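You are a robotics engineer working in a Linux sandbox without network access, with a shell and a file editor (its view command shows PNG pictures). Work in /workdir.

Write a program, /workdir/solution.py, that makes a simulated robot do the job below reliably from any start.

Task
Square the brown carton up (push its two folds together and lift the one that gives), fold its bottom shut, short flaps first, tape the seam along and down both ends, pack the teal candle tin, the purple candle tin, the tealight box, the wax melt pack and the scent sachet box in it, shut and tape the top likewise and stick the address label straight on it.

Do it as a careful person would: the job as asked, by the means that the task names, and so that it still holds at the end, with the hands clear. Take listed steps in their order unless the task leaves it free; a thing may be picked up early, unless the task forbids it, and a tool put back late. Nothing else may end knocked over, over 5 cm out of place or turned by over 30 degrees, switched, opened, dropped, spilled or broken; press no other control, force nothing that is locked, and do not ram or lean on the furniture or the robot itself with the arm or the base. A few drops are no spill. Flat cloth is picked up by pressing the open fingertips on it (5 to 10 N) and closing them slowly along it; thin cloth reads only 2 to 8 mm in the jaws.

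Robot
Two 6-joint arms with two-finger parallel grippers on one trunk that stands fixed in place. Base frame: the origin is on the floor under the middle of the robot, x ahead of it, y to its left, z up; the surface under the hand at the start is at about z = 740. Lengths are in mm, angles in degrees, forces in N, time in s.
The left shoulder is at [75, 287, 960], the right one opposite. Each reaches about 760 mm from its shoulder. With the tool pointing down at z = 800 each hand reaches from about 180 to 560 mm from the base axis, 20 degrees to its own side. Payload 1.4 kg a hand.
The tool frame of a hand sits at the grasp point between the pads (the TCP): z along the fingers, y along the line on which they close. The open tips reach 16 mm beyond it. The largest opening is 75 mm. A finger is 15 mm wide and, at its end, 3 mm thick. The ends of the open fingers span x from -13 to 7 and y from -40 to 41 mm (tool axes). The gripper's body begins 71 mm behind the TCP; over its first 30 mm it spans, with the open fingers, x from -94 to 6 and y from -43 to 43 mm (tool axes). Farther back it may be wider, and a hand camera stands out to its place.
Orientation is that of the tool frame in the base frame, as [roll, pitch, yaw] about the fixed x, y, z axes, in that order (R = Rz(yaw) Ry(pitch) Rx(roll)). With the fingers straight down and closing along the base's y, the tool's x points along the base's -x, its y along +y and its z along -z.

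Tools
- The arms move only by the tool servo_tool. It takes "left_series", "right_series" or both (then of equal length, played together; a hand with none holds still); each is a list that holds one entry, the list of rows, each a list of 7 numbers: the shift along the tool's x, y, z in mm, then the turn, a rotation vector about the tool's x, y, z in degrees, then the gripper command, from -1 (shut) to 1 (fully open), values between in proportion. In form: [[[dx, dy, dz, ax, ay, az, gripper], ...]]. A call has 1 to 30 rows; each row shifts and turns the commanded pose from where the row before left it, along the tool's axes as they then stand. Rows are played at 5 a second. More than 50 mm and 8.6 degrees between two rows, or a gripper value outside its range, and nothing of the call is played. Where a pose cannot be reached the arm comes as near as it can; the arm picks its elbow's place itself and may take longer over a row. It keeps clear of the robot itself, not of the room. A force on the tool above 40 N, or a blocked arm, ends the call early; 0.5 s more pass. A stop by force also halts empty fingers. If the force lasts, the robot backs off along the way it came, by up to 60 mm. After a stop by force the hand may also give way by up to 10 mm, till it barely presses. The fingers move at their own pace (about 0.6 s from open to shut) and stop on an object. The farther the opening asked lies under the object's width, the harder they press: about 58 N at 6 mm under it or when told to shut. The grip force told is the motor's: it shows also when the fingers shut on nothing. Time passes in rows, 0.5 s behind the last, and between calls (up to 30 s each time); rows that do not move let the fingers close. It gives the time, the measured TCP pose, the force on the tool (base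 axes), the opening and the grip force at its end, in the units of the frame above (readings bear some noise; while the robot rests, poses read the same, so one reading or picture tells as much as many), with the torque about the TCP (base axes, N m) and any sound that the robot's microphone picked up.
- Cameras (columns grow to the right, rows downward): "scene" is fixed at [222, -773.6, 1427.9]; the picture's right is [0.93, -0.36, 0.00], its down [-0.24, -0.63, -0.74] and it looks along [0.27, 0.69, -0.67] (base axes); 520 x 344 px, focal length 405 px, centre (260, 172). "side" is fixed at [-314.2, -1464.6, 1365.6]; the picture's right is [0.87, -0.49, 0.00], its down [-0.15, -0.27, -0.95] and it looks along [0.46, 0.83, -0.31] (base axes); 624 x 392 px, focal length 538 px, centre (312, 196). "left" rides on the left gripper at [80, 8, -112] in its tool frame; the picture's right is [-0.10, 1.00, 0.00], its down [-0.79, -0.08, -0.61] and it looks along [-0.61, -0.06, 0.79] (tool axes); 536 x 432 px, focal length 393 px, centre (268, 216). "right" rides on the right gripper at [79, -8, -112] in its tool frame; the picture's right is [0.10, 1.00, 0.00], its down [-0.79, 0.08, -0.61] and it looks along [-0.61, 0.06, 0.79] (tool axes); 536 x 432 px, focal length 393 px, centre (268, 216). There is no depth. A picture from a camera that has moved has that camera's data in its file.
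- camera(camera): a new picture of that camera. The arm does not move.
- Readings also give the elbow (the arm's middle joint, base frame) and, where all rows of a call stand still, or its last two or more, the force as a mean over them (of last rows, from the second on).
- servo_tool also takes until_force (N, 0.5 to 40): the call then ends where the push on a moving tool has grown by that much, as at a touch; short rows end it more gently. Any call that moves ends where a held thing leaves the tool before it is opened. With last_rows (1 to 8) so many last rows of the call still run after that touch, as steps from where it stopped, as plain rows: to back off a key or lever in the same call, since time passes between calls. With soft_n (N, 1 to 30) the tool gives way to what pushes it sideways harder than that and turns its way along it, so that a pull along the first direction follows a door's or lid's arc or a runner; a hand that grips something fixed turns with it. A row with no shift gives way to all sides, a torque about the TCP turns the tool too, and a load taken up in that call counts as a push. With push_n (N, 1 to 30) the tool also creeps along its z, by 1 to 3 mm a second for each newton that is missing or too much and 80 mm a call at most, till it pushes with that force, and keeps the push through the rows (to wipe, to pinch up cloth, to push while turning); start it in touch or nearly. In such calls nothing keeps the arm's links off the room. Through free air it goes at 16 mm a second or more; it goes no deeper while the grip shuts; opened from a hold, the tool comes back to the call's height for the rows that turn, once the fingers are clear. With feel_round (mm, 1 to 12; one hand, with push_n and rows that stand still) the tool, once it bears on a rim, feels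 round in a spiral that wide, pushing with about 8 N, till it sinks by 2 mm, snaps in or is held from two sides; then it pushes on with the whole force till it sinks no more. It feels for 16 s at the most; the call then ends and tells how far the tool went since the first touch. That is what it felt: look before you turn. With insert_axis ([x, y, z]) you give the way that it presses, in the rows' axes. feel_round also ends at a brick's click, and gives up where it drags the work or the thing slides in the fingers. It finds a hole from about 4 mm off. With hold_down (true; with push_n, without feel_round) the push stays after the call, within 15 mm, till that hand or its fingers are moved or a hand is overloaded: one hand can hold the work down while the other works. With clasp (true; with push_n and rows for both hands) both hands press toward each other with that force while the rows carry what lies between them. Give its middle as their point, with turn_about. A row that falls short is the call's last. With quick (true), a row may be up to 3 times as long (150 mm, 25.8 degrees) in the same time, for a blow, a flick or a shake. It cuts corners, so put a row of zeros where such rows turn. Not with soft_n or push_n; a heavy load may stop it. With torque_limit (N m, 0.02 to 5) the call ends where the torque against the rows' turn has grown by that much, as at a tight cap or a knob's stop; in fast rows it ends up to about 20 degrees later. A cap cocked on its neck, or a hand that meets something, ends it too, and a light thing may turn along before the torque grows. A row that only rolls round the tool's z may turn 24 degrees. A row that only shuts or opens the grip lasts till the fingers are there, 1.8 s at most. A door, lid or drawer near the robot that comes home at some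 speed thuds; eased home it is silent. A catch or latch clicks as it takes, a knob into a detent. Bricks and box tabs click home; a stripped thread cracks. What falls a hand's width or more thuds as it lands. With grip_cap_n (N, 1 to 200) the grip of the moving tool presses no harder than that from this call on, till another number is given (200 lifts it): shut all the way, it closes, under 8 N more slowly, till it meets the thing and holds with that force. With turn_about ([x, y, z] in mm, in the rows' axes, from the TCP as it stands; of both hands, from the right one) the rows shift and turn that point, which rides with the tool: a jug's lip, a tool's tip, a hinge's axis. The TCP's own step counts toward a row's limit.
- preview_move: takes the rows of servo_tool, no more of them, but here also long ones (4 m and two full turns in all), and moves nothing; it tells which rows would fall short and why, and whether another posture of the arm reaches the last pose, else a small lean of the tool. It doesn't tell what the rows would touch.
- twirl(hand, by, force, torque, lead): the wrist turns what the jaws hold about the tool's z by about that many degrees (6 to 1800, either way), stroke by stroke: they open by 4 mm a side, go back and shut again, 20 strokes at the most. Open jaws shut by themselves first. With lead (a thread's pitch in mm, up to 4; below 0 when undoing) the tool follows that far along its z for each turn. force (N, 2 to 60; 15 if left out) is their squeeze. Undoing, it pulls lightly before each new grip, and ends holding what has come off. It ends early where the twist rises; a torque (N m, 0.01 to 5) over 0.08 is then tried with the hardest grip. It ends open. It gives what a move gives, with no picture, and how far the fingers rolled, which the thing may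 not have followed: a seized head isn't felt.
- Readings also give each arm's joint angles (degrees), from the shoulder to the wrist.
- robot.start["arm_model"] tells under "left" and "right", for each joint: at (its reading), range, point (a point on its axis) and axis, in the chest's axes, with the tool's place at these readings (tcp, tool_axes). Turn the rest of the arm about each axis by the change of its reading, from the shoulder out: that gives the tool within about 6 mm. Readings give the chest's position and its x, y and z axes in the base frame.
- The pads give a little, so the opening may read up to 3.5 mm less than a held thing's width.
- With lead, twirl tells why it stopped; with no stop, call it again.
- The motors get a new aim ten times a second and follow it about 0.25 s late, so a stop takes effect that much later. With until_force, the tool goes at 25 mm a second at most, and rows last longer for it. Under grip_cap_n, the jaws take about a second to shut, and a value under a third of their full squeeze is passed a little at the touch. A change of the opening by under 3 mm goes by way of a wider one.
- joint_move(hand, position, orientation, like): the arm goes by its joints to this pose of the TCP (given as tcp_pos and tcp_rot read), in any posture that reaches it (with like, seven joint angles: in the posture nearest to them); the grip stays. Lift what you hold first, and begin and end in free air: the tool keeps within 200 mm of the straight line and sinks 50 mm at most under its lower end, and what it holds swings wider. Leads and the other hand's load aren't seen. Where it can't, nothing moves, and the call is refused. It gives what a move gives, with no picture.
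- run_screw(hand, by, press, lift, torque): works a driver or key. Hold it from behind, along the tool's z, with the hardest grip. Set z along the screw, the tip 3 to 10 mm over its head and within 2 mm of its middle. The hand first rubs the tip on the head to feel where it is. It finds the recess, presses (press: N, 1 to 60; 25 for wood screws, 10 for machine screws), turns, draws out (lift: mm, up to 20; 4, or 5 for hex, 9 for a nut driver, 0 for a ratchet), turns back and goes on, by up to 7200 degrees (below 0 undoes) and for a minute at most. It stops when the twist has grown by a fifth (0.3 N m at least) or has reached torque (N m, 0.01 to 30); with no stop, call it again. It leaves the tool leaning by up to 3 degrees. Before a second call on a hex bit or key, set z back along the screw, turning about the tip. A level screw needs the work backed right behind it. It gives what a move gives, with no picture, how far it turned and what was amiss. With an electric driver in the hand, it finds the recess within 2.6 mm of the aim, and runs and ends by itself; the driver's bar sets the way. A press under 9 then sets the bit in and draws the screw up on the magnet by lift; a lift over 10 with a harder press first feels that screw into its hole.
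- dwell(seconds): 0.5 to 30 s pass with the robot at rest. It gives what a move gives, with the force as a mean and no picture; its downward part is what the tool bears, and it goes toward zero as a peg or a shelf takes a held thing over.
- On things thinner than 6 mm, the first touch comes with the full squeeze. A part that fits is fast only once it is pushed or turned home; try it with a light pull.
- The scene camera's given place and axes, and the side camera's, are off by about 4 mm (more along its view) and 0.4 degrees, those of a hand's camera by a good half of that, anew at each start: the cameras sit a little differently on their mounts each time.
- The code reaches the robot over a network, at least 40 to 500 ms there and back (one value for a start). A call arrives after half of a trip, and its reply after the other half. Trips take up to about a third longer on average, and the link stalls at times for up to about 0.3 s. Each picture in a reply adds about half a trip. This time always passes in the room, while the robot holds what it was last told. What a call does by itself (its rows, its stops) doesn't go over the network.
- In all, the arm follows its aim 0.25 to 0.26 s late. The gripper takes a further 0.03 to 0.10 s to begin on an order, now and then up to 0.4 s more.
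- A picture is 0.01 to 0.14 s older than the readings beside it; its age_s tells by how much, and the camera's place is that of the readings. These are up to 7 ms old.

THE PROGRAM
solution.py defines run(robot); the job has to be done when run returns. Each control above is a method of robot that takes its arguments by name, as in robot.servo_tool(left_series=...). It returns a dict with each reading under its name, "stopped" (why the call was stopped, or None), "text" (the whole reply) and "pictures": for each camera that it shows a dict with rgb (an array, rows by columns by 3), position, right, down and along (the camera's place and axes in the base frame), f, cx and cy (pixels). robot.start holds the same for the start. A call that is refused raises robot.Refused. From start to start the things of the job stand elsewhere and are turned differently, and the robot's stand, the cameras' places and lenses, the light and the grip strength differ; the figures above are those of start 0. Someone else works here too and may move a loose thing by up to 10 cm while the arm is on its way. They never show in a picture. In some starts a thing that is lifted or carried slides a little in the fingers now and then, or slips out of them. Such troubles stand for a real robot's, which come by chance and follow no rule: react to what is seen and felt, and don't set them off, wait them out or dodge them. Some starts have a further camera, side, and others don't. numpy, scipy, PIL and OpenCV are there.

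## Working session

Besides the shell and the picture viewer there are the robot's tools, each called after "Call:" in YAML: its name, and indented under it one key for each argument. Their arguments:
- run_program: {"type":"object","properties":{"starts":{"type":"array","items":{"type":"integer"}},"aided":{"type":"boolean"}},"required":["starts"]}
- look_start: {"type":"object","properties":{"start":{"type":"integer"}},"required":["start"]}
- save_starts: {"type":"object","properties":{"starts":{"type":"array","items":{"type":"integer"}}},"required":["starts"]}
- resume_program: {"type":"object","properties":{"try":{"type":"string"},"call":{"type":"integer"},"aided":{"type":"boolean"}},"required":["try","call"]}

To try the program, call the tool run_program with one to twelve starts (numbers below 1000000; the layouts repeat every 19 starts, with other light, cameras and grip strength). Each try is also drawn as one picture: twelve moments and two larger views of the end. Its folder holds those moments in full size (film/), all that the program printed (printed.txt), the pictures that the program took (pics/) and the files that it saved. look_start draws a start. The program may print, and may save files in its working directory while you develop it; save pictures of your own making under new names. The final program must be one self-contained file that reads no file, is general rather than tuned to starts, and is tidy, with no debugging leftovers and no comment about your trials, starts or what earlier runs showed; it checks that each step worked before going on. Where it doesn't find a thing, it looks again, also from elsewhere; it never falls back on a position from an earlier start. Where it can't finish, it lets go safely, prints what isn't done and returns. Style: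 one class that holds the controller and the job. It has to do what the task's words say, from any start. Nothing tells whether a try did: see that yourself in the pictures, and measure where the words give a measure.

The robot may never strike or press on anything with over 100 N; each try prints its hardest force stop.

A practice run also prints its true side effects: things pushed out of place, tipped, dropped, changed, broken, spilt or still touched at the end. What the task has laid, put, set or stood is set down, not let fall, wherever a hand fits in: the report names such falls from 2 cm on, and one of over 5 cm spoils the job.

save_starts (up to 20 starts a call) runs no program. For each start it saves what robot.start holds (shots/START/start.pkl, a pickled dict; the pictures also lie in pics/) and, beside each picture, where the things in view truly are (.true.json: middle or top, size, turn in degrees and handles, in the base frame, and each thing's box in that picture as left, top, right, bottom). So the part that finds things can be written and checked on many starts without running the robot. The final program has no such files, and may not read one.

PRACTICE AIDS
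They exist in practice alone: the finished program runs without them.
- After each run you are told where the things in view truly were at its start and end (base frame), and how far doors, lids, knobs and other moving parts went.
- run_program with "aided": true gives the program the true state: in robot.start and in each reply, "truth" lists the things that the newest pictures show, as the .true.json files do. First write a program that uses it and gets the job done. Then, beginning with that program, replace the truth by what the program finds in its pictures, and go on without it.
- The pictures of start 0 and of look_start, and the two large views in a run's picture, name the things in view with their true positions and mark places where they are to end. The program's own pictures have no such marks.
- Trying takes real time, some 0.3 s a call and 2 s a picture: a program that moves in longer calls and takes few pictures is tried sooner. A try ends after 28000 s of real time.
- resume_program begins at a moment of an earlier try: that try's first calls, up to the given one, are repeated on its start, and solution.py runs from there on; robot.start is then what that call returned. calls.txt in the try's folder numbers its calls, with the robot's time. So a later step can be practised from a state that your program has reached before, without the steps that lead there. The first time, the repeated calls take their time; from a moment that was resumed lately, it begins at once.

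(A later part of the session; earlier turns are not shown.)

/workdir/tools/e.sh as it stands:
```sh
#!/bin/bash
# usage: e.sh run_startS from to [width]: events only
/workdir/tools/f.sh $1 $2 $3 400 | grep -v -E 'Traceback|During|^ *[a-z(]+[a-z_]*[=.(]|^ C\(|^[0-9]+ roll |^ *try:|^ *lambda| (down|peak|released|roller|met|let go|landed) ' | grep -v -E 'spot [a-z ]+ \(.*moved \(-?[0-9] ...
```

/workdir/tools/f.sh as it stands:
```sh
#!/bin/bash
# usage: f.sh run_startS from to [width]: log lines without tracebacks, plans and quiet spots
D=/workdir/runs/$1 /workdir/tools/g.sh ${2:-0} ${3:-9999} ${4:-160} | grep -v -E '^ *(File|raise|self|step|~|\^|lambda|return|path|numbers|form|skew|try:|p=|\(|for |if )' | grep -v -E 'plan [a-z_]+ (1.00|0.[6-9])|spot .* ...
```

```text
truly, parts that move: brown carton left bottom flap turns from 90 (shut) to 0 (open) degrees: 0 at the start, 0 to 165 on the way, 89.7 at the end; brown carton front bottom flap turns from 90 (shut) to 0 (open) degrees: 0 at the start, 0 to 90.6 on the way, 90 at the end; brown carton left wall turns from 90 (shut) to 0 (open) degrees: 2 at the start, 2 to 135 on the way, 88.8 at the end; brown carton back bottom flap turns from 90 (shut) to 0 (open) degrees: 0 at the start, -14.8 to 90.6 on the way, 90 at the end; brown carton left top flap turns from 90 (shut) to 0 (open) degrees: 0 at the start, 0 to 99.1 on the way, 90 at the end; brown carton back wall turns from 90 (shut) to 0 (open) degrees: 178 at the start, 45 to 178 on the way, 91.2 at the end; brown carton front top flap turns from 90 (shut) to 0 (open) degrees: 0 at the start, -14.6 to 90.3 on the way, 90.3 at the end; brown carton right bottom flap turns from 90 (shut) to 0 (open) degrees: -0 at the start, -0 to 155.9 on the way, 89.7 at the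 end
The job is done.

start 76: the program ran to its end; ended at 2089 s after 1072 calls; force stops 0; side effects: none; picture: runs/108_start76/film.png
truly, at the start (base frame, mm): brown carton middle [471.0, -198.0, 742.0], turned -90.0 degrees; candle tin middle [322.0, 179.0, 759.0], turned 124.0 degrees; brown carton inside top [427.0, -198.0, 818.0], turned -90.0 degrees; candle tin middle [620.0, -54.0, 759.0], turned -35.0 degrees; tealight box middle [451.0, 22.0, 758.0], turned 11.0 degrees; wax melt pack middle [430.0, 267.0, 752.0], turned -58.0 degrees; scent sachet box middle [311.0, -8.0, 751.0], turned -95.0 degrees; address label middle [563.0, 68.0, 815.0], turned -92.0 degrees; brown carton left bottom flap middle [386.0, -168.0, 748.0], turned to 0.0 degrees (shut 90.0, open 0.0); brown carton front bottom flap middle [382.0, -198.0, 742.0], turned to 0.0 degrees (shut 90.0, open 0.0); brown carton left wall middle [471.0, -167.0, 748.0], turned to 2.0 degrees (shut 90.0, open 0.0); brown carton back bottom flap middle [383.0, -348.0, 751.0], turned to 0.0 degrees (shut 90.0, open 0.0); brown carton right bottom flap middle [387.0, -378.0, 744.0], turned to -0.0 degrees (shut 90.0, open 0.0); brown carton back wall middle [472.0, -347.0, 751.0], turned to 178.0 degrees (shut 90.0, open 0.0); brown carton left top flap middle [556.0, -167.0, 748.0], turned to 0.0 degrees (shut 90.0, open 0.0); brown carton front top flap middle [560.0, -197.0, 742.0], turned to 0.0 degrees (shut 90.0, open 0.0)
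truly, at the end (base frame, mm): brown carton middle [523.0, -166.0, 792.0], turned -69.0 degrees; candle tin middle [480.0, -145.0, 766.0], turned 87.0 degrees; brown carton inside top [451.0, -194.0, 748.0], turned -69.0 degrees; candle tin middle [503.0, -194.0, 765.0], turned -57.0 degrees; tealight box middle [426.0, -196.0, 765.0], turned -75.0 degrees; wax melt pack middle [417.0, -175.0, 795.0], turned 109.0 degrees; scent sachet box middle [474.0, -162.0, 796.0], turned -69.0 degrees; address label middle [403.0, -160.0, 845.0], turned -160.0 degrees
truly, parts that move: brown carton left bottom flap turns from 90 (shut) to 0 (open) degrees: 0 at the start, 0 to 164.4 on the way, 89.7 at the end; brown carton front bottom flap turns from 90 (shut) to 0 (open) degrees: 0 at the start, 0 to 90.5 on the way, 90 at the end; brown carton left wall turns from 90 (shut) to 0 (open) degrees: 2 at the start, 2 to 135 on the way, 88.8 at the end; brown carton back bottom flap turns from 90 (shut) to 0 (open) degrees: 0 at the start, -14.7 to 90.4 on the way, 90 at the end; brown carton right bottom flap turns from 90 (shut) to 0 (open) degrees: -0 at the start, -0 to 151.7 on the way, 89.7 at the end; brown carton back wall turns from 90 (shut) to 0 (open) degrees: 178 at the start, 45 to 178 on the way, 91.2 at the end; brown carton left top flap turns from 90 (shut) to 0 (open) degrees: 0 at the start, -2.3 to 113.3 on the way, 90 at the end; brown carton front top flap turns from 90 (shut) to 0 (open) degrees: 0 at the start, -0.6 to 90.3 on the way, 90.3 at the end
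The job is done.

start 78: the program ran to its end; ended at 2251 s after 1133 calls; force stops 2, the hardest at 42 N; side effects: none; picture: runs/108_start78/film.png
truly, at the start (base frame, mm): brown carton middle [323.0, -225.0, 742.0], turned -90.0 degrees; candle tin middle [361.0, 0.0, 759.0], turned -98.0 degrees; brown carton inside top [278.0, -225.0, 818.0], turned -90.0 degrees; candle tin middle [392.0, 83.0, 759.0], turned 67.0 degrees; tealight box middle [497.0, -110.0, 758.0], turned -101.0 degrees; wax melt pack middle [379.0, 208.0, 752.0], turned -154.0 degrees; scent sachet box middle [230.0, 93.0, 751.0], turned 160.0 degrees; address label middle [466.0, 10.0, 815.0], turned -90.0 degrees; brown carton left wall middle [323.0, -195.0, 748.0], turned to 2.0 degrees (shut 90.0, open 0.0); brown carton front bottom flap middle [234.0, -225.0, 742.0], turned to 0.0 degrees (shut 90.0, open 0.0); brown carton left bottom flap middle [238.0, -195.0, 748.0], turned to 0.0 degrees (shut 90.0, open 0.0); brown carton back wall middle [323.0, -375.0, 751.0], turned to 178.0 degrees (shut 90.0, open 0.0); brown carton back bottom flap middle [234.0, -375.0, 751.0], turned to 0.0 degrees (shut 90.0, open 0.0); brown carton left top flap middle [408.0, -195.0, 748.0], turned to 0.0 degrees (shut 90.0, open 0.0); brown carton front top flap middle [412.0, -225.0, 742.0], turned to 0.0 degrees (shut 90.0, open 0.0); brown carton right wall middle [323.0, -405.0, 744.0], turned to 2.0 degrees (shut 90.0, open 0.0)
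truly, at the end (base frame, mm): brown carton middle [462.0, -160.0, 866.0], turned -90.0 degrees; candle tin middle [264.0, 0.0, 759.0], turned -175.0 degrees; brown carton inside top [538.0, -160.0, 910.0], turned -90.0 degrees; candle tin middle [392.0, 83.0, 759.0], turned 67.0 degrees; tealight box middle [535.0, -391.0, 758.0], turned 171.0 degrees; wax melt pack middle [379.0, 208.0, 752.0], turned -154.0 degrees; scent sachet box middle [230.0, 93.0, 751.0], turned 160.0 degrees; address label middle [466.0, 10.0, 815.0], turned -90.0 degrees; red tape gun middle [431.0, -591.0, 769.0], turned 39.0 degrees; brown carton right wall middle [539.0, -270.0, 866.0], turned to 87.4 degrees (shut 90.0, open 0.0); brown carton right top flap middle [539.0, -269.0, 781.0], turned to 0.4 degrees (shut 90.0, open 0.0); leaflet middle [723.0, -359.0, 873.0], turned -97.0 degrees; brown carton right bottom flap middle [540.0, -232.0, 912.0], turned to 90.6 degrees (shut 90.0, open 0.0)
truly, parts that move: brown carton left wall turns from 90 (shut) to 0 (open) degrees: 2 at the start, 2 to 135 on the way, 87.4 at the end; brown carton front bottom flap turns from 90 (shut) to 0 (open) degrees: 0 at the start, -43.3 to 90 on the way, 37.7 at the end; brown carton left bottom flap turns from 90 (shut) to 0 (open) degrees: 0 at the start, -0.4 to 154.5 on the way, 93.5 at the end; brown carton back wall turns from 90 (shut) to 0 (open) degrees: 178 at the start, 45 to 178 on the way, 92.6 at the end; brown carton back bottom flap turns from 90 (shut) to 0 (open) degrees: 0 at the start, -18.2 to 58 on the way, 11.2 at the end; brown carton left top flap turns from 90 (shut) to 0 (open) degrees: 0 at the start, -0.9 to 5 on the way, 0.6 at the end; brown carton front top flap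 turns from 90 (shut) to 0 (open) degrees: 0 at the start, -22.7 to 8.6 on the way, -10.1 at the end; brown carton right wall turns from 90 (shut) to 0 (open) degrees: 2 at the start, 2 to 135 on the way, 87.4 at the end
CAPPED

start 79: the program ran to its end; ended at 1636 s after 844 calls; force stops 0; side effects: none; picture: runs/108_start79/film.png
truly, at the start (base frame, mm): brown carton middle [335.0, -197.0, 742.0], turned -103.0 degrees; candle tin middle [203.0, 81.0, 759.0], turned -15.0 degrees; brown carton inside top [292.0, -186.0, 818.0], turned -103.0 degrees; candle tin middle [323.0, 153.0, 759.0], turned 108.0 degrees; tealight box middle [321.0, 30.0, 758.0], turned 119.0 degrees; wax melt pack middle [260.0, 268.0, 752.0], turned -99.0 degrees; scent sachet box middle [470.0, 159.0, 751.0], turned -96.0 degrees; address label middle [408.0, 43.0, 815.0], turned -88.0 degrees; brown carton left wall middle [342.0, -167.0, 748.0], turned to 2.0 degrees (shut 90.0, open 0.0); brown carton left top flap middle [425.0, -187.0, 748.0], turned to 0.0 degrees (shut 90.0, open 0.0); brown carton front top flap middle [422.0, -217.0, 742.0], turned to 0.0 degrees (shut 90.0, open 0.0); brown carton left bottom flap middle [260.0, -148.0, 748.0], turned to 0.0 degrees (shut 90.0, open 0.0); brown carton front bottom flap middle [249.0, -176.0, 742.0], turned to 0.0 degrees (shut 90.0, open 0.0); label feeder middle [441.0, 44.0, 777.0], turned -88.0 degrees; brown carton back wall middle [301.0, -342.0, 751.0], turned to 178.0 degrees (shut 90.0, open 0.0); brown carton back top flap middle [387.0, -363.0, 751.0], turned to 0.0 degrees (shut 90.0, open 0.0)
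truly, at the end (base frame, mm): brown carton middle [500.0, -204.0, 792.0], turned -67.0 degrees; candle tin middle [455.0, -188.0, 766.0], turned -106.0 degrees; brown carton inside top [430.0, -234.0, 748.0], turned -67.0 degrees; candle tin middle [483.0, -235.0, 765.0], turned 49.0 degrees; tealight box middle [406.0, -242.0, 765.0], turned 111.0 degrees; wax melt pack middle [394.0, -218.0, 795.0], turned -69.0 degrees; address label middle [385.0, -209.0, 845.0], turned -158.0 degrees; red tape gun middle [383.0, -590.0, 769.0], turned 16.0 degrees
truly, parts that move: brown carton left wall turns from 90 (shut) to 0 (open) degrees: 2 at the start, 2 to 135 on the way, 89.3 at the end; brown carton left top flap turns from 90 (shut) to 0 (open) degrees: 0 at the start, 0 to 106.9 on the way, 89.9 at the end; brown carton front top flap turns from 90 (shut) to 0 (open) degrees: 0 at the start, -14.4 to 90.3 on the way, 90.3 at the end; brown carton left bottom flap turns from 90 (shut) to 0 (open) degrees: 0 at the start, 0 to 157.1 on the way, 89.7 at the end; brown carton front bottom flap turns from 90 (shut) to 0 (open) degrees: 0 at the start, -0.1 to 90.4 on the way, 90 at the end; brown carton back wall turns from 90 (shut) to 0 (open) degrees: 178 at the start, 45 to 178 on the way, 90.7 at the end; brown carton back top flap turns from 90 (shut) to 0 (open) degrees: 0 at the start, -0.9 to 90.3 on the way, 90.1 at the end; brown carton back bottom flap turns from 90 (shut) to 0 (open) degrees: 0 at the start, -14.3 to 90.4 on the way, 90 at the end
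The job is done.

start 82: the program ran to its end; ended at 2079 s after 1005 calls; force stops 0; side effects: none; picture: runs/108_start82/film.png
truly, at the start (base frame, mm): brown carton middle [358.0, -112.0, 742.0], turned -81.0 degrees; candle tin middle [275.0, 85.0, 759.0], turned -64.0 degrees; brown carton inside top [314.0, -119.0, 818.0], turned -81.0 degrees; candle tin middle [392.0, 316.0, 759.0], turned 105.0 degrees; tealight box middle [418.0, 120.0, 758.0], turned -86.0 degrees; wax melt pack middle [321.0, 178.0, 752.0], turned 166.0 degrees; scent sachet box middle [493.0, 246.0, 751.0], turned 130.0 degrees; address label middle [575.0, 28.0, 815.0], turned -72.0 degrees; brown carton left wall middle [354.0, -82.0, 748.0], turned to 2.0 degrees (shut 90.0, open 0.0); brown carton left bottom flap middle [270.0, -95.0, 748.0], turned to 0.0 degrees (shut 90.0, open 0.0); brown carton front bottom flap middle [270.0, -125.0, 742.0], turned to 0.0 degrees (shut 90.0, open 0.0); brown carton left top flap middle [438.0, -69.0, 748.0], turned to 0.0 degrees (shut 90.0, open 0.0); brown carton front top flap middle [446.0, -99.0, 742.0], turned to 0.0 degrees (shut 90.0, open 0.0); brown carton back wall middle [381.0, -260.0, 751.0], turned to 178.0 degrees (shut 90.0, open 0.0); brown carton back bottom flap middle [293.0, -273.0, 751.0], turned to 0.0 degrees (shut 90.0, open 0.0); brown carton back top flap middle [468.0, -247.0, 751.0], turned to 0.0 degrees (shut 90.0, open 0.0)
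truly, at the end (base frame, mm): brown carton middle [505.0, -167.0, 792.0], turned -63.0 degrees; candle tin middle [459.0, -150.0, 766.0], turned 98.0 degrees; brown carton inside top [436.0, -202.0, 748.0], turned -63.0 degrees; candle tin middle [490.0, -202.0, 765.0], turned 61.0 degrees; tealight box middle [411.0, -207.0, 765.0], turned -64.0 degrees; wax melt pack middle [397.0, -183.0, 795.0], turned -66.0 degrees; scent sachet box middle [454.0, -166.0, 796.0], turned -64.0 degrees; address label middle [390.0, -176.0, 845.0], turned -157.0 degrees
truly, parts that move: brown carton left wall turns from 90 (shut) to 0 (open) degrees: 2 at the start, 2 to 135 on the way, 89.6 at the end; brown carton left bottom flap turns from 90 (shut) to 0 (open) degrees: 0 at the start, 0 to 164.1 on the way, 89.7 at the end; brown carton front bottom flap turns from 90 (shut) to 0 (open) degrees: 0 at the start, 0 to 90.6 on the way, 90 at the end; brown carton left top flap turns from 90 (shut) to 0 (open) degrees: 0 at the start, -1.5 to 107.1 on the way, 89.9 at the end; brown carton front top flap turns from 90 (shut) to 0 (open) degrees: 0 at the start, -13.5 to 90.3 on the way, 90.3 at the end; brown carton back wall turns from 90 (shut) to 0 (open) degrees: 178 at the start, 45 to 178 on the way, 90.4 at the end; brown carton back bottom flap turns from 90 (shut) to 0 (open) degrees: 0 at the start, -13.9 to 90.5 on the way, 90 at the end; brown carton back top flap turns from 90 (shut) to 0 (open) degrees: 0 at the start, -1 to 90.3 on the way, 90.1 at the end
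The job is done.

start 83: the program ran to its end; ended at 2251 s after 1129 calls; force stops 4, the hardest at 45 N; side effects: pk label is still touched; wax melt pack was let fall 5 cm into its place; picture: runs/108_start83/film.png
truly, at the start (base frame, mm): brown carton middle [504.0, -257.0, 742.0], turned -72.0 degrees; candle tin middle [579.0, 43.0, 759.0], turned 100.0 degrees; brown carton inside top [461.0, -271.0, 818.0], turned -72.0 degrees; candle tin middle [469.0, 71.0, 759.0], turned -118.0 degrees; tealight box middle [492.0, -45.0, 758.0], turned -58.0 degrees; wax melt pack middle [751.0, 139.0, 752.0], turned -56.0 degrees; scent sachet box middle [617.0, 195.0, 751.0], turned -44.0 degrees; address label middle [691.0, -37.0, 815.0], turned -66.0 degrees; brown carton left bottom flap middle [413.0, -255.0, 748.0], turned to 0.0 degrees (shut 90.0, open 0.0); brown carton front bottom flap middle [419.0, -285.0, 742.0], turned to 0.0 degrees (shut 90.0, open 0.0); brown carton left wall middle [494.0, -228.0, 748.0], turned to 2.0 degrees (shut 90.0, open 0.0); brown carton back bottom flap middle [466.0, -427.0, 751.0], turned to 0.0 degrees (shut 90.0, open 0.0); brown carton left top flap middle [575.0, -202.0, 748.0], turned to 0.0 degrees (shut 90.0, open 0.0); brown carton right bottom flap middle [479.0, -455.0, 744.0], turned to -0.0 degrees (shut 90.0, open 0.0); brown carton back wall middle [551.0, -399.0, 751.0], turned to 178.0 degrees (shut 90.0, open 0.0); brown carton front top flap middle [588.0, -229.0, 742.0], turned to 0.0 degrees (shut 90.0, open 0.0)
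truly, at the end (base frame, mm): candle tin middle [468.0, -150.0, 766.0], turned -165.0 degrees; brown carton inside top [451.0, -199.0, 748.0], turned -65.0 degrees; candle tin middle [494.0, -201.0, 765.0], turned 144.0 degrees; tealight box middle [491.0, 19.0, 758.0], turned -46.0 degrees; wax melt pack middle [419.0, -157.0, 770.0], turned -72.0 degrees; scent sachet box middle [478.0, -171.0, 796.0], turned 117.0 degrees; address label middle [703.0, -29.0, 815.0], turned -68.0 degrees; label feeder middle [722.0, -24.0, 777.0], turned -66.0 degrees; brown carton front top flap middle [486.0, -182.0, 843.0], turned to 90.3 degrees (shut 90.0, open 0.0); brown carton front bottom flap middle [486.0, -182.0, 742.0], turned to 90.0 degrees (shut 90.0, open 0.0); brown carton left top flap middle [423.0, -137.0, 839.0], turned to 90.0 degrees (shut 90.0, open 0.0); brown carton left wall middle [407.0, -103.0, 792.0], turned to 89.1 degrees (shut 90.0, open 0.0); brown carton left bottom flap middle [423.0, -137.0, 745.0], turned to 89.7 degrees (shut 90.0, open 0.0); brown carton right bottom flap middle [480.0, -262.0, 745.0], turned to 89.7 degrees (shut 90.0, open 0.0); brown carton back top flap middle [417.0, -217.0, 843.0], turned to 90.1 degrees (shut 90.0, open 0.0); brown carton right wall middle [496.0, -296.0, 792.0], turned to 89.1 degrees (shut 90.0, open 0.0)
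truly, parts that move: brown carton left bottom flap turns from 90 (shut) to 0 (open) degrees: 0 at the start, 0 to 159.1 on the way, 89.7 at the end; brown carton front bottom flap turns from 90 (shut) to 0 (open) degrees: 0 at the start, 0 to 90.5 on the way, 90 at the end; brown carton left wall turns from 90 (shut) to 0 (open) degrees: 2 at the start, 2 to 135 on the way, 89.1 at the end; brown carton back bottom flap turns from 90 (shut) to 0 (open) degrees: 0 at the start, -13.5 to 90.4 on the way, 90 at the end; brown carton left top flap turns from 90 (shut) to 0 (open) degrees: 0 at the start, 0 to 108.2 on the way, 90 at the end; brown carton right bottom flap turns from 90 (shut) to 0 (open) degrees: -0 at the start, -0 to 150.1 on the way, 89.7 at the end; brown carton back wall turns from 90 (shut) to 0 (open) degrees: 178 at the start, 45 to 178 on the way, 90.9 at the end; brown carton front top flap turns from 90 (shut) to 0 (open) degrees: 0 at the start, -13 to 90.3 on the way, 90.3 at the end
CAPPED
```

```bash
cd /workdir; echo == 72; tools/e.sh 108_start72 60 9999 150 | head -32; echo == 83; grep -E "#####" runs/108_start83/log.txt | awk '{printf "%s:%s ",$2,$4}'; echo; grep -n -i "tealight" runs/108_start83/log.txt | cut -c1-170 | tail -14
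```

```text
== 72
70 dragged 2 True C(370 -265 742)y-96t0
115 prised -5 -30 C(373 -241 742)y-94t0 kw=136 lw=44 rw=44
115 opened True 5.3 C(373 -241 742)y-94t0 kw=136 lw=44 rw=44
124 over C(376 -233 742)y-95t0 kw=45 ltf=7 lw=135 rw=135
127 squared C(376 -230 742)y-96t0
128 spot carton (382 -241 -96) moved (10 22 1) 1.00 0.60 err (6 -8 -0)
##### square call 128 t 189.2 wall cam:7/0/4s ser:88/336/88s dwe:1/10/2s cpu 2s
128 plan stand_up -0.09 [-31. 55. 38.] 0.8s
 why left slack 13@8 q[ 56. 42. 54. 27. 89. -24.]; solid 97 tealight box ball -10 moment 1; touched 19 0 ball -41 moment 5; gap 109@6
141 shoved 0.6 C(407 -228 746)y-64t3
149 inspect (253, 153, 90) [ 411.1 -230.7 -63.2 8.6] [0.6 1. 0.7 1. 0.6 1. ] C(406 -227 742)y-64t0
149 plan stand_up 0.57 [-36. 58. 22.] 0.7s
149 plan stand_up 0.57 [-36. 58. 22.] 0.7s
152 spot carton (400 -243 -68) moved (-11 -12 -5) 0.79 0.93 err (-4 5 -4)
 !! 153 left row 1 (row 1: the arm would meet the robot's body; short by 6.0 mm and 0.0 degrees) 
156 pinched 0.0 C(400 -181 742)y-71t0 kbf=7 kw=123 lw=57 rw=57
164 inspect (253, 153, 90) [ 384.8 -176.7 -86.4 34.9] [0.2 0.1 0.5 0.5 0.3 0.9 0.3 0.3 0.6 0.6 0.9 0.9 0.3 0.3] C(377 -168 742)y-86t0 kbf=7 kw=123 rw=
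181 over C(380 -170 742)y-85t0 kw=45 lw=135 rw=135
184 squared C(381 -167 742)y-85t0 kbf=6
190 inspect (253, 153, 90) [ 386.2 -170.2 -86.1 0.4] [0.3 0.1 0.3 0.5 0.9 0.9 0.8 0.9 0.9 0.9] C(381 -167 742)y-85t0
190 plan stand_up -0.09 [-20. 57. 31.] 0.7s
 why left slack 13@10 q[45. 47. 54. 24. 72. -9.]; solid 93 tealight box ball -10 moment 1; touched 18 0 ball -41 moment 5; gap 186@6
202 shoved 0.9 C(409 -226 748)y-65t2
210 inspect (253, 153, 90) [ 413.8 -229. -64.9 1.6] [0.9 0.9 0.9 0.9 0.9 0.9] C(409 -226 742)y-65t0 kbf=6
 !! 212 left row 15 (row 15: the arm would meet the robot's body; short by 11.0 mm and 1.0 degrees) 
 !! 213 left row 1 (row 1: the arm would meet the robot's body; short by 12.0 mm and 2.0 degrees) 
 !! 214 left row 1 (row 1: the arm would meet the robot's body; short by 13.0 mm and 2.0 degrees) 
 !! 215 left row 1 (row 1: the arm would meet the robot's body; short by 10.0 mm and 0.0 degrees) 
 !! 247 left row 12 (row 12: the arm would meet the robot's body; short by 7.0 mm and 2.0 degrees) 
 !! 248 left row 1 (row 1: the arm would meet the robot's body; short by 8.0 mm and 2.0 degrees) 
 !! 249 left row 1 (row 1: the arm would meet the robot's body; short by 9.0 mm and 2.0 degrees) 
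259 spot carton (313 -292 -82) moved (-101 -63 -17) 0.45 1.38 err (23 7 89)
== 83
survey:33 square:168 upend:189 far:248 shut:264 tape:378 upright:438 teal:489 purple:539 tealight:574 wax:797 scent:881 near2:921 shut2:989 tape2:1088 
4:35 spot tealight box (482 -45 -58) moved (1 -2 1) 1.00 0.88 err (-10 0 -0)
5:41 took tealight box 41.7 L(484 -46 757)(0 -0 2) C(504 -257 742)y-72t0 kw=178
6:48 put tealight box [ 0.1 -0.3 -2.6] L(502 170 755)(-2 1 2) C(504 -257 742)y-72t0
7:52 spot tealight box (500 172 -24) moved (-1 2 -0) 1.00 0.63 err (-15 4 1)
164:    why right slack 1@1 q[  61.   70.   45.   59.  101. -117.]; solid 57 tealight box ball -49 moment 1; touched 44 table ball -40 moment 1; gap 211@0
184:542 spot tealight box (499 172 -24) moved (-1 -1 0) 1.00 1.00 err (-16 4 1)
185:548 took tealight box 41.4 L(496 176 754)(-2 0 1) C(495 -72 792)y-54t90 c(-35 38 26)y81t0 c(23 35 25)y31t7 fbf=90 kbf=90 lbf=90 lw=88 rbf=90
186:557 put tealight box [-2.8  1.8 -5.4] L(395 69 754)(-1 0 8) C(495 -72 792)y-54t90 c(-35 38 26)y81t0 c(24 36 25)y31t7 fbf=90 kbf=90 kw=92 lbf=90 lw=88 rbf=90
187:561 spot tealight box (401 67 -34) moved (8 -3 -2) 1.00 0.62 err (-15 1 -0)
188:565 spot tealight box (404 68 -33) moved (2 0 1) 0.81 0.95 err (-12 2 1)
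194:570 shown tealight box 0.0 R(387 45 797)(1 1 -3) C(496 -74 792)y-54t90 c(-35 38 26)y81t0 c(23 35 25)y31t7 fbf=90 kbf=90 kw=92 lbf=90 lw=88
197:574 shown tealight box 608.0 R(373 -165 973)(1 2 1) C(496 -74 792)y-54t90 c(-35 38 26)y81t0 c(23 35 25)y31t7 kbf=90 kw=92 lw=88 rw=88
198:##### tealight call 574 t 1072.0 wall ser:30/265/50s cam:5/0/3s cpu 11s
```

```bash
cd /workdir; sed -n '184,198p' runs/108_start83/log.txt | sed -E 's/ (f|k|l|r)(bf|w)=[0-9]+//g' | cut -c1-200; cat src/d_goods.py | sed -n '1,265p'
```

```text
542 spot tealight box (499 172 -24) moved (-1 -1 0) 1.00 1.00 err (-16 4 1)
548 took tealight box 41.4 L(496 176 754)(-2 0 1) C(495 -72 792)y-54t90 c(-35 38 26)y81t0 c(23 35 25)y31t7
557 put tealight box [-2.8  1.8 -5.4] L(395 69 754)(-1 0 8) C(495 -72 792)y-54t90 c(-35 38 26)y81t0 c(24 36 25)y31t7
561 spot tealight box (401 67 -34) moved (8 -3 -2) 1.00 0.62 err (-15 1 -0)
565 spot tealight box (404 68 -33) moved (2 0 1) 0.81 0.95 err (-12 2 1)
  !! 566 right row 3 (row 3: joint 4 at its end (1 is at the shoulder); short by 1.0 mm and 3.0 degrees) 
  !! 567 right row 18 (row 18: joint 4 at its end (1 is at the shoulder); short by 2.0 mm and 5.0 degrees 
567 landed [0. 0. 0.] R(392 52 791)(2 1 -2) C(496 -74 792)y-54t90 c(-35 38 26)y81t0 c(23 35 25)y31t7
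  !! 568 right row 1 (row 1: joint 4 at its end (1 is at the shoulder); short by 9.0 mm and 0.0 degrees) 
  !! 569 right row 1 (row 1: joint 4 at its end (1 is at the shoulder); short by 12.0 mm and 1.0 degrees) 
570 shown tealight box 0.0 R(387 45 797)(1 1 -3) C(496 -74 792)y-54t90 c(-35 38 26)y81t0 c(23 35 25)y31t7
  !! 571 right row 2 (row 2: joint 4 at its end (1 is at the shoulder); short by 20.0 mm and 4.0 degrees) 
  !! 572 right row 1 (row 1: joint 4 at its end (1 is at the shoulder); short by 12.0 mm and 3.0 degrees) 
574 shown tealight box 608.0 R(373 -165 973)(1 2 1) C(496 -74 792)y-54t90 c(-35 38 26)y81t0 c(23 35 25)y31t7
##### tealight call 574 t 1072.0 wall ser:30/265/50s cam:5/0/3s cpu 11s

    # The goods

    def free_spot(self, hand, name, near):
        """The point nearest to another at which a hand can put a thing down outside the carton's zone, or None."""
        radius = self.radius(name)
        spots = points(*np.meshgrid(np.arange(self.front + radius + 5, self.behind, 10),
                                    np.arange(-600, self.left_edge - radius - 5, 10)), TABLE + 15).reshape(-1, 3)
        reach = np.linalg.norm(spots[:, :2] - (60, 300 * SIDE[hand]), axis=1)
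        room = clearance(spots[:, None], radius, self.obstacles(name, 'table'))
        able = (reach > 230) & (reach < 570) & (room > 8) & (self.zone.query(spots[:, :2])[0] > radius + 10)
        cost = np.linalg.norm(spots[:, :2] - near, axis=1) + 6 * np.maximum(30 - room, 0) + 3 * np.maximum(reach - 480, 0)
        return spots[able][cost[able].argmin(), :2] if able.any() else None

    def radius(self, name):
        return np.linalg.norm(self.shapes[name][1][0][:, :2], axis=1).max()

    def nearer(self, name):
        return 'left' if self.places[name][1] > 0 else 'right'

    def reach(self, name):
        """How far a thing lies from the nearer shoulder."""
        return np.hypot(self.places[name][0] - 60, abs(self.places[name][1]) - 300)

    def size(self, name):
        return np.ptp(self.shapes[name][1][0], axis=0)

    def gripping(self, name, base, rot, pitch, offset):
        """The pose of a hand that holds one of the goods, which stands on this point and is turned like this."""
        tips = base + np.asarray(offset)[..., None] * rot[..., 0] + max(self.size(name)[2] - 24, 8) * rot[..., 2]
        return at_tip(tips, rot @ tool(0, pitch))

    def outline(self, name, *grip):
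        """Balls at the corners of a held thing, in tool axes."""
        pos, rot = self.gripping(name, 0, np.eye(3), *grip)
        corners = self.shapes[name][1][0]
        corners = corners[::1 if len(corners) == 8 else 3]
        return np.column_stack([(corners - pos) @ rot, np.full(len(corners), 3)])

    def carrying(self, hand, name, goal=(), grip=None):
        """The maker of the paths, and its ranges, for taking one of the goods and putting it down at a goal.

        The goal has x, y and, if that matters, a yaw. The grip, if given, is a pitch and an offset.
        """
        length, width, _ = self.size(name)

        def make(pitch, offset, *yaws):
            poses = []
            for place, yaw in zip((self.places[name], goal), yaws):
                if length > width + 1 and len(place) > 2:
                    yaw = yaw - wrap(yaw - place[2], 180)
                pos, rot = self.gripping(name, points(*place[:2], TABLE + vec(70, 0)), rz(yaw), pitch, offset)
                back = 55 * np.tan(np.radians(pitch)) * vec(not poses, 0)
                poses.append((pos - back[..., None] * rz(yaw)[..., 0], np.broadcast_to(rot, pos.shape + (3,))))
            return {hand: tuple(np.concatenate(parts, 1) for parts in zip(*poses))}

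        play = max((length - width) / 2, 0.1)
        ranges = [(value - 0.1, value, value + 0.1) for value in grip] if grip else [(-45, 5, 52), (-play, 0, play)]
        towards = [heading(vec(*place[:2]) - (60, 300 * SIDE[hand])) for place in (self.places[name], goal) if len(place)]
        return make, ranges + [(toward - 150, toward, toward + 150) for toward in towards]

    def ease(self, hand, name, *purpose):
        """The mark for carrying one of the goods."""
        return self.plan(*self.carrying(hand, name, *purpose), self.obstacles('table', name),
                         self.blocks['table'], min(self.size(name)[1] + 24, OPEN))[1]

    def take(self, hand, name, *purpose):
        """Takes one of the goods and lifts it. Returns the path that was planned for carrying it."""
        _, width, height = self.size(name)
        make, ranges = self.carrying(hand, name, *purpose)
        numbers = self.approach(name, make, ranges, lambda: self.obstacles('table', name),
                                lambda: self.blocks['table'], min(width + 24, OPEN), [hand])
        path = spelled(make, numbers)[hand]
        self.settle(hand, shifted(path[1], 50 * UP))
        self.descend(hand, path[1], min(height - 19, 13))
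        self.set_grip(hand, 0, rest=4, grip_cap_n=30)
        self.log('took', name, self.width(hand))
        if abs(self.width(hand) - width) > 7:
            raise Slipped
        self.held[hand] = self.outline(name, *numbers[:2])
        del self.blocks[name]
        self.taken = name, path[1]
        self.move(hand, shifted(path[1], 70 * UP), step=25)
        return path

    def put(self, hand, name, pose):
        """Lowers one of the goods till it stands, and opens the fingers a little."""
        if not self.move(hand, shifted(pose, 9 * UP), step=15) and self.lag(hand)[2] > -8:
            self.feel({hand: -3 * UP}, 20, 1.5)
        self.log('put', name, self.lag(hand))
        self.held[hand] = None
        self.set_grip(hand, self.size(name)[1] + 9)

    def lose(self, hand, name):
        """Takes note that one of the goods is not, or no longer, in a hand, and lifts the hand off it."""
        if self.held[hand] is not None:
            self.note(name, vec(*self.tip(hand)[:2], self.places[name][2]))
        self.held[hand] = None
        self.set_grip(hand, min(max(self.size(name)[1], self.width(hand)) + 14, OPEN))
        if self.tip(hand)[2] < TABLE + 60:
            self.shift(hand, 70 * UP, step=25)

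    def retrace(self, hand, name):
        """Finds one of the goods again. One that has fallen may lie on another of its sides."""
        if not self.spot(name, [self.look(hand)], 0.8):
            target = vec(*self.places[name][:2], TABLE)
            views = [self.peek(hand, target, 350, stance) for stance in ((0, 35, 0), (50, 10, 20))]
            self.park(hand)
            self.settle_shape(name, views + [self.look('scene')])
            if not self.spot(name, views):
                self.seek(name)

    def settle_shape(self, name, views):
        """Takes note of the side on which views show one of the goods to lie."""
        colour, parts = SHAPES[name]
        finds = []
        for bias, parts in zip((0.12, 0, 0), [parts] + TIPPED[name]):
            for _, place in consensus(views, colour, parts, self.behind)[:1]:
                place = fit(views, colour, lambda place: placed(parts, place), place, (18, 8, 4))
                finds.append((match(views, colour, placed(parts, place))[0] + bias, parts, place))
        self.log('sides', [(round(find[0], 2), np.ptp(find[1][0], axis=0).round()) for find in finds])
        if finds:
            _, parts, place = max(finds, key=lambda find: find[0])
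            self.shapes[name] = colour, parts
            self.note(name, place)

    def carry(self, hand, name, goal):
        """Takes one of the goods to a goal on the table."""
        try:
            _, grasp, _, down = self.take(hand, name, goal)
            self.settle_over(hand, down, 50)
            self.put(hand, name, down)
            self.note(name, vec(*goal[:2], self.places[name][2] + heading(down[1][:, 1]) - heading(grasp[1][:, 1])))
        except Slipped:
            pass
        self.lose(hand, name)
        self.retrace(hand, name)

    def settle_over(self, hand, pose, height):
        """Takes a hand through free air to exactly this high over a pose."""
        self.travel(hand, (pose[0] + height * UP, pose[1]), step=30)
        self.settle(hand, (pose[0] + height * UP, pose[1]))

    def set_aside(self, name, near):
        """Takes one of the goods to a free spot near a point, with the hand that has more room for it."""
        choices = []
        for hand in HANDS:
            goal = self.free_spot(hand, name, near)
            if goal is not None:
                choices.append((min(self.ease(hand, name, goal), 0.5) - np.linalg.norm(goal - near) / 1000, hand, goal))
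        if not choices:
            raise Failed(f'there is no free spot for the {name}')
        _, hand, goal = max(choices, key=lambda choice: choice[0])
        self.carry(hand, name, goal)
        self.park(hand)

    def clear_zone(self):
        """Takes the goods out of the zone in which the carton is made up."""
        for _ in range(10):
            gaps = {name: self.zone.query(self.places[name][:2])[0] - self.radius(name) for name in GOODS}
            name = min(gaps, key=gaps.get)
            if gaps[name] > 2:
                return
            self.set_aside(name, self.places[name][:2])
        raise Failed('the table could not be cleared for the carton')

    def stage(self, name, grip):
        """Puts one of the goods where the right hand can take it in the grip that packs."""
        def make(x, y, yaw):
            return {'right': self.gripping(name, points(x, y, TABLE + vec(70, 0)), rz(yaw), *grip)}

        nearest = max(self.front + 45, 250)
        self.held['right'] = self.outline(name, *grip)
        goal, _ = self.plan(make, [(nearest, nearest + 10, 470), (-40, 50, 170), (-70, 140, 175)],
                            self.obstacles('table', name), self.blocks['table'], OPEN)
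        self.held['right'] = None
        mark, _, hand = max((min(self.ease(hand, name, goal), 0.5), hand == self.nearer(name), hand) for hand in HANDS)
        if mark < 0 and self.reach(name) > 500:
            hand = self.nearer(name)
            self.draw_in(hand, name)
        else:
            self.carry(hand, name, goal)
        if hand == 'left':
            self.park(hand)

    def stowing(self, name):
        """The right hand's way down into the carton with one of the goods.

        The hand fits in only near the middle of the carton's length. It leans so that it keeps off walls and flaps.
        """
        along, across, height, yaw, roll = SLOTS[name]
        lifts = vec(200 - height, 150 - height, 90, 55, 25, 0)
        shares = np.interp(lifts, (55, lifts[0]), (0, 1))
        along, across, roll = vec(along, across, roll)[:, None] + np.outer(SWERVES.get(name, (0, 0, 0)), lifts > 0)
        rots = rz(self.places[CARTON][2]) @ rx(roll + shares * (12 - roll)) @ rz(yaw)
        bases = within(self.places[CARTON], along, across + shares * (18 - across),
                       height + lifts + self.size(name)[1] / 2 * sin(abs(roll)))
        return list(zip(*self.gripping(name, bases, rots, *GRIPS[name])))

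    def centre_opening(self):
        """Corrects the open carton's place by those upper edges of its flaps that the right camera sees."""
        view = self.look('right')
        brown, offs = coloured(view, 'brown'), np.arange(-23, 24)
        shifts = []
        for half, other, order in ((HALF_LONG, HALF_WIDE, 1), (HALF_WIDE, HALF_LONG, -1)):
            edge = np.linspace(10 - other, other - 10, 33)[:, None]
            found = []
            for side in (-1, 1):
                inside = sample(view, brown, self.on_carton(*(side * half + offs, edge)[::order], FLAP - 2))
                steps = ndimage.uniform_filter1d(side * np.nan_to_num(inside[:, :-6] - inside[:, 6:]).sum(0), 5)
                if steps.max() > 7.5:
                    found.append(offs[3 + steps.argmax()])
            self.log('rims', found)
            shifts.append(np.mean(found or 0))
        self.note(CARTON, vec(*self.on_carton(*shifts, 0)[:2], self.places[CARTON][2]))

    def stow(self, name):
        """Takes one of the goods and sets it down in its slot in the carton. It is let go only if it gets there."""
        self.take('right', name, (), GRIPS[name])
        if not self.spot(CARTON, [self.look('scene')]):
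            self.seek(CARTON)
        self.settle_over('right', self.stowing(name)[0], 10)
        for force in (14, 18, 24):
            self.centre_opening()
            path = self.stowing(name)
            self.settle('right', path[0])
            try:
                self.move('right', *path[1:5], step=20, until_force=force)
                self.log('low', self.lag('right'))
                if self.pose('right')[0][2] < path[-1][0][2] + (34 if force < 20 else 45):
                    self.put('right', name, path[-1])
            except Slipped:
                self.held['right'] = None
            height = min(self.pose('right')[0][2], path[0][0][2])
            self.move('right', *[pose for pose in path[::-1] if pose[0][2] > height - 15], step=20)
            if self.held['right'] is None:
                return
        raise Failed(f'the {name} does not go into the carton')

    def packed(self, name):
        """Tells whether one of the goods shows in the carton, from where the right hand is or from above."""
        spots = self.on_carton(*np.meshgrid(np.arange(-100, 101, 4), np.arange(-72, 73, 4)), 30 - self.top)
        for look in (lambda: self.look('right'), lambda: self.peek('right', self.on_carton(0, 0, -70), 380, (30, -20, 0))):
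            view = look()
            shown = 16 * np.nansum(sample(view, coloured(view, self.shapes[name][0]), spots))
            self.log('shown', name, shown)
            if shown > 500:
                return True
        return False

    def pack(self, name):
        """Gets one of the goods into the carton, by way of a better spot if the hand cannot take it where it is."""
        for _ in range(8):
            if self.ease('right', name, (), GRIPS[name]) < 0.5:
                self.stage(name, GRIPS[name])
                continue
            try:
                self.stow(name)
            except Slipped:
                self.lose('right', name)
            if self.packed(name):
                self.blocks.pop(name, None)
                return
            self.retrace('right', name)
        raise Failed(f'the {name} could not be packed')
```

```bash
cd /workdir; grep -h " shown " runs/10[0-8]_*/log.txt | sed -E 's/^[0-9]+ shown //; s/ [RL]\(.*//; s/ [Cc]\(.*//' | awk '{v=$NF; $NF=""; a[$1]=a[$1]" "int(v)} END{for(k in a) print k,a[k]}' | while read k r; do echo $k $(echo $r | tr ' ' '\n' | sort -n | head -12 | tr '\n' ' '); done; sed -n '20,50p' src/a_head.py; grep -n "^def hull" -A32 src/a_head.py; ls runs/108_start72/stand_up* runs/108_start83/stow*; grep -c "robot's body" runs/10[0-8]_*/log.txt | grep -v ":0" | tr '\n' ' '; echo; grep -c "at its end" runs/10[3-8]_*/log.txt | grep -v ":0" | tr '\n' ' '
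```

```text
tealight 0 608 1248 1568 1648 1696 1888 1920 1920 1936 1952 1968
purple 128 128 176 192 192 192 224 224 224 240 256 272
scent 64 80 1440 2672 2720 2752 2752 2752 2752 2768 2784 2784
wax 0 80 2304 2352 2880 3152 3184 3552 3616 3696 3744 4256
teal 0 0 0 0 0 0 0 0 0 0 0 0
# The arms
JOINT_LOW = np.array([-148, -88, 14, -88, 2, -118.0])
JOINT_HIGH = np.array([173, 118, 160, 88, 178, 118.0])
STIFFNESS = np.array([340, 370, 350, 17, 13, 10.0])      # N m / rad
LEVER = np.array([7, 7, 6, 4, 3, 2.0])                   # about how far a degree moves the hand
ARM_GAP, BODY_GAP = 12.0, 4.0                            # the arms come no nearer to each other and to the body
BODY = [((35, 0, 835), (125, 435, 25)), ((-50, 0, 1300), (30, 30, 450)),     # boxes: centre and half size
        ((60, 300, 900), (45, 45, 50)), ((60, -300, 900), (45, 45, 50))]
ARM_SPREAD = [0.4, 0.8, 1.0, 2, 2, 3, 0.6, 0.6, 1.5, 2, 2, 2]     # how far joints and tool are apt to be off
SCENE_SPREAD = [0.4, 0.4, 0.4, 4, 4, 8]
FLANGE = np.array([[0, 0, 1.0], [0, 1, 0], [-1, 0, 0]])
DOWN = np.diag([-1.0, 1, -1])
TIP = 16.0                                               # fingertips beyond the TCP
OPEN = 75.0
CAMERA = np.array([80.0, 0, -112])                       # a hand's camera, in tool axes
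SIGHT = np.array([-0.47, 0, 0.88])                       # and the line of sight that is freest of the fingers

# Balls that fill a hand, in tool axes: x, y, z, radius. A finger's y counts from its pad.
FINGER = np.array([[-3, 1, 11, 5], [-5, 2, 0, 6], [-6, 3, -14, 7], [-21, 2, -14, 6],
                   [-6, 6, -30, 9], [-27, 5, -30, 9], [-45, 4, -37, 6], [-7, 12, -53, 13],
                   [-33, 12, -53, 13], [-60, 11, -55, 11], [-85, 10, -60, 10.0]])
PALM = np.array([[x, y, -80, 12] for x in (-83, -57, -31, -6) for y in (-33, 0, 33)]
                + [[-44, 0, z, 30] for z in (-110, -140, -170)]
                + [[x, 0, -123, 7] for x in (10, 35, 60)] + [[92, 0, -120, 19.0]])
BEHIND = 42                                              # the last balls of a hull, behind the fingers' ends

# How the left and the right hand may stand when their fingertips push: yaw, pitch and roll
STANCES = [(-110, -20, 90), (-25, 10, 60), (-60, -15, 50), (-90, 0, 110), (-25, 10, 60), (-50, 15, 60)]

# The carton: half its length and width between the creases, a wall's height and a flap's length
HALF_LONG, HALF_WIDE, WALL, FLAP, CARD = 106.8, 76.7, 101.0, 76.0, 3.0
278:def hull(hand, joints, width=0.0, held=None):
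279-    """Centres and radii of the balls that fill an arm, its hand and what that holds."""
280-    (pos, rot), (shoulder, elbow, wrist, knuckle, motor) = forward(hand, joints)
281-    finger = FINGER + vec(0, width / 2, 0, 0)
282-    fingers = np.stack([finger, finger * vec(1, -1, 1, 1)], 1).reshape(-1, 4)
283-    balls = np.vstack(([] if held is None else [held]) + [fingers, PALM])
284-    centres = pos[..., None, :] + balls[:, :3] @ np.swapaxes(rot, -1, -2)
285-    links = [motor, (knuckle + wrist) / 2] + [wrist + (elbow - wrist) * k / 5 for k in range(6)]
286-    links += [(elbow + shoulder) / 2]
287-    return (np.float32(np.concatenate([centres, np.stack(links, -2)], -2)),
288-            np.float32(np.concatenate([balls[:, 3], [34, 36, 38, 38, 38, 42, 52, 60, 52]])))
289-
290-
291-def block(centre, rot, half):
292-    """A box that the hands keep clear of; centre and rot may differ from moment to moment."""
293-    return np.float32(centre)[..., None, :], np.float32(rot), np.float32(half)
294-
295-
296-def clearance(centres, radii, blocks):
297-    """The least distance between balls and boxes."""
298-    least = np.full(centres.shape[:-2], 999.0)
299-    for centre, rot, half in blocks:
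300-        x, y, z = np.moveaxis(np.abs((centres - centre) @ rot) - half, -1, 0)
301-        distance = np.sqrt(np.maximum(x, 0) ** 2 + np.maximum(y, 0) ** 2 + np.maximum(z, 0) ** 2)
302-        distance += np.minimum(np.maximum(np.maximum(x, y), z), 0)
303-        least = np.minimum(least, (distance - radii).min(-1))
304-    return least
305-
306-
307-def spacing(first, second):
308-    """The least distance between two hulls."""
309-    (a, ra), (b, rb) = first, second
310-    square = (a ** 2).sum(-1)[..., None] + (b ** 2).sum(-1)[..., None, :] - 2 * a @ np.swapaxes(b, -1, -2)
runs/108_start72/stand_up@128.state
runs/108_start72/stand_up@190.state
runs/108_start72/stand_up@217.state
runs/108_start72/stand_up@250.state
runs/108_start83/stow@460.state
runs/108_start83/stow@512.state
runs/108_start83/stow@562.state
runs/108_start83/stow@768.state
runs/108_start83/stow@848.state
runs/102_start1/log.txt:17 runs/102_start11/log.txt:341 runs/104_start21/log.txt:4 runs/104_start22/log.txt:1 runs/108_start67/log.txt:1 runs/108_start72/log.txt:8 runs/108_start78/log.txt:1 
runs/103_start16/log.txt:1 runs/103_start7/log.txt:3 runs/104_start21/log.txt:1 runs/104_start22/log.txt:1 runs/108_start67/log.txt:1 runs/108_start78/log.txt:2 runs/108_start83/log.txt:7 
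```

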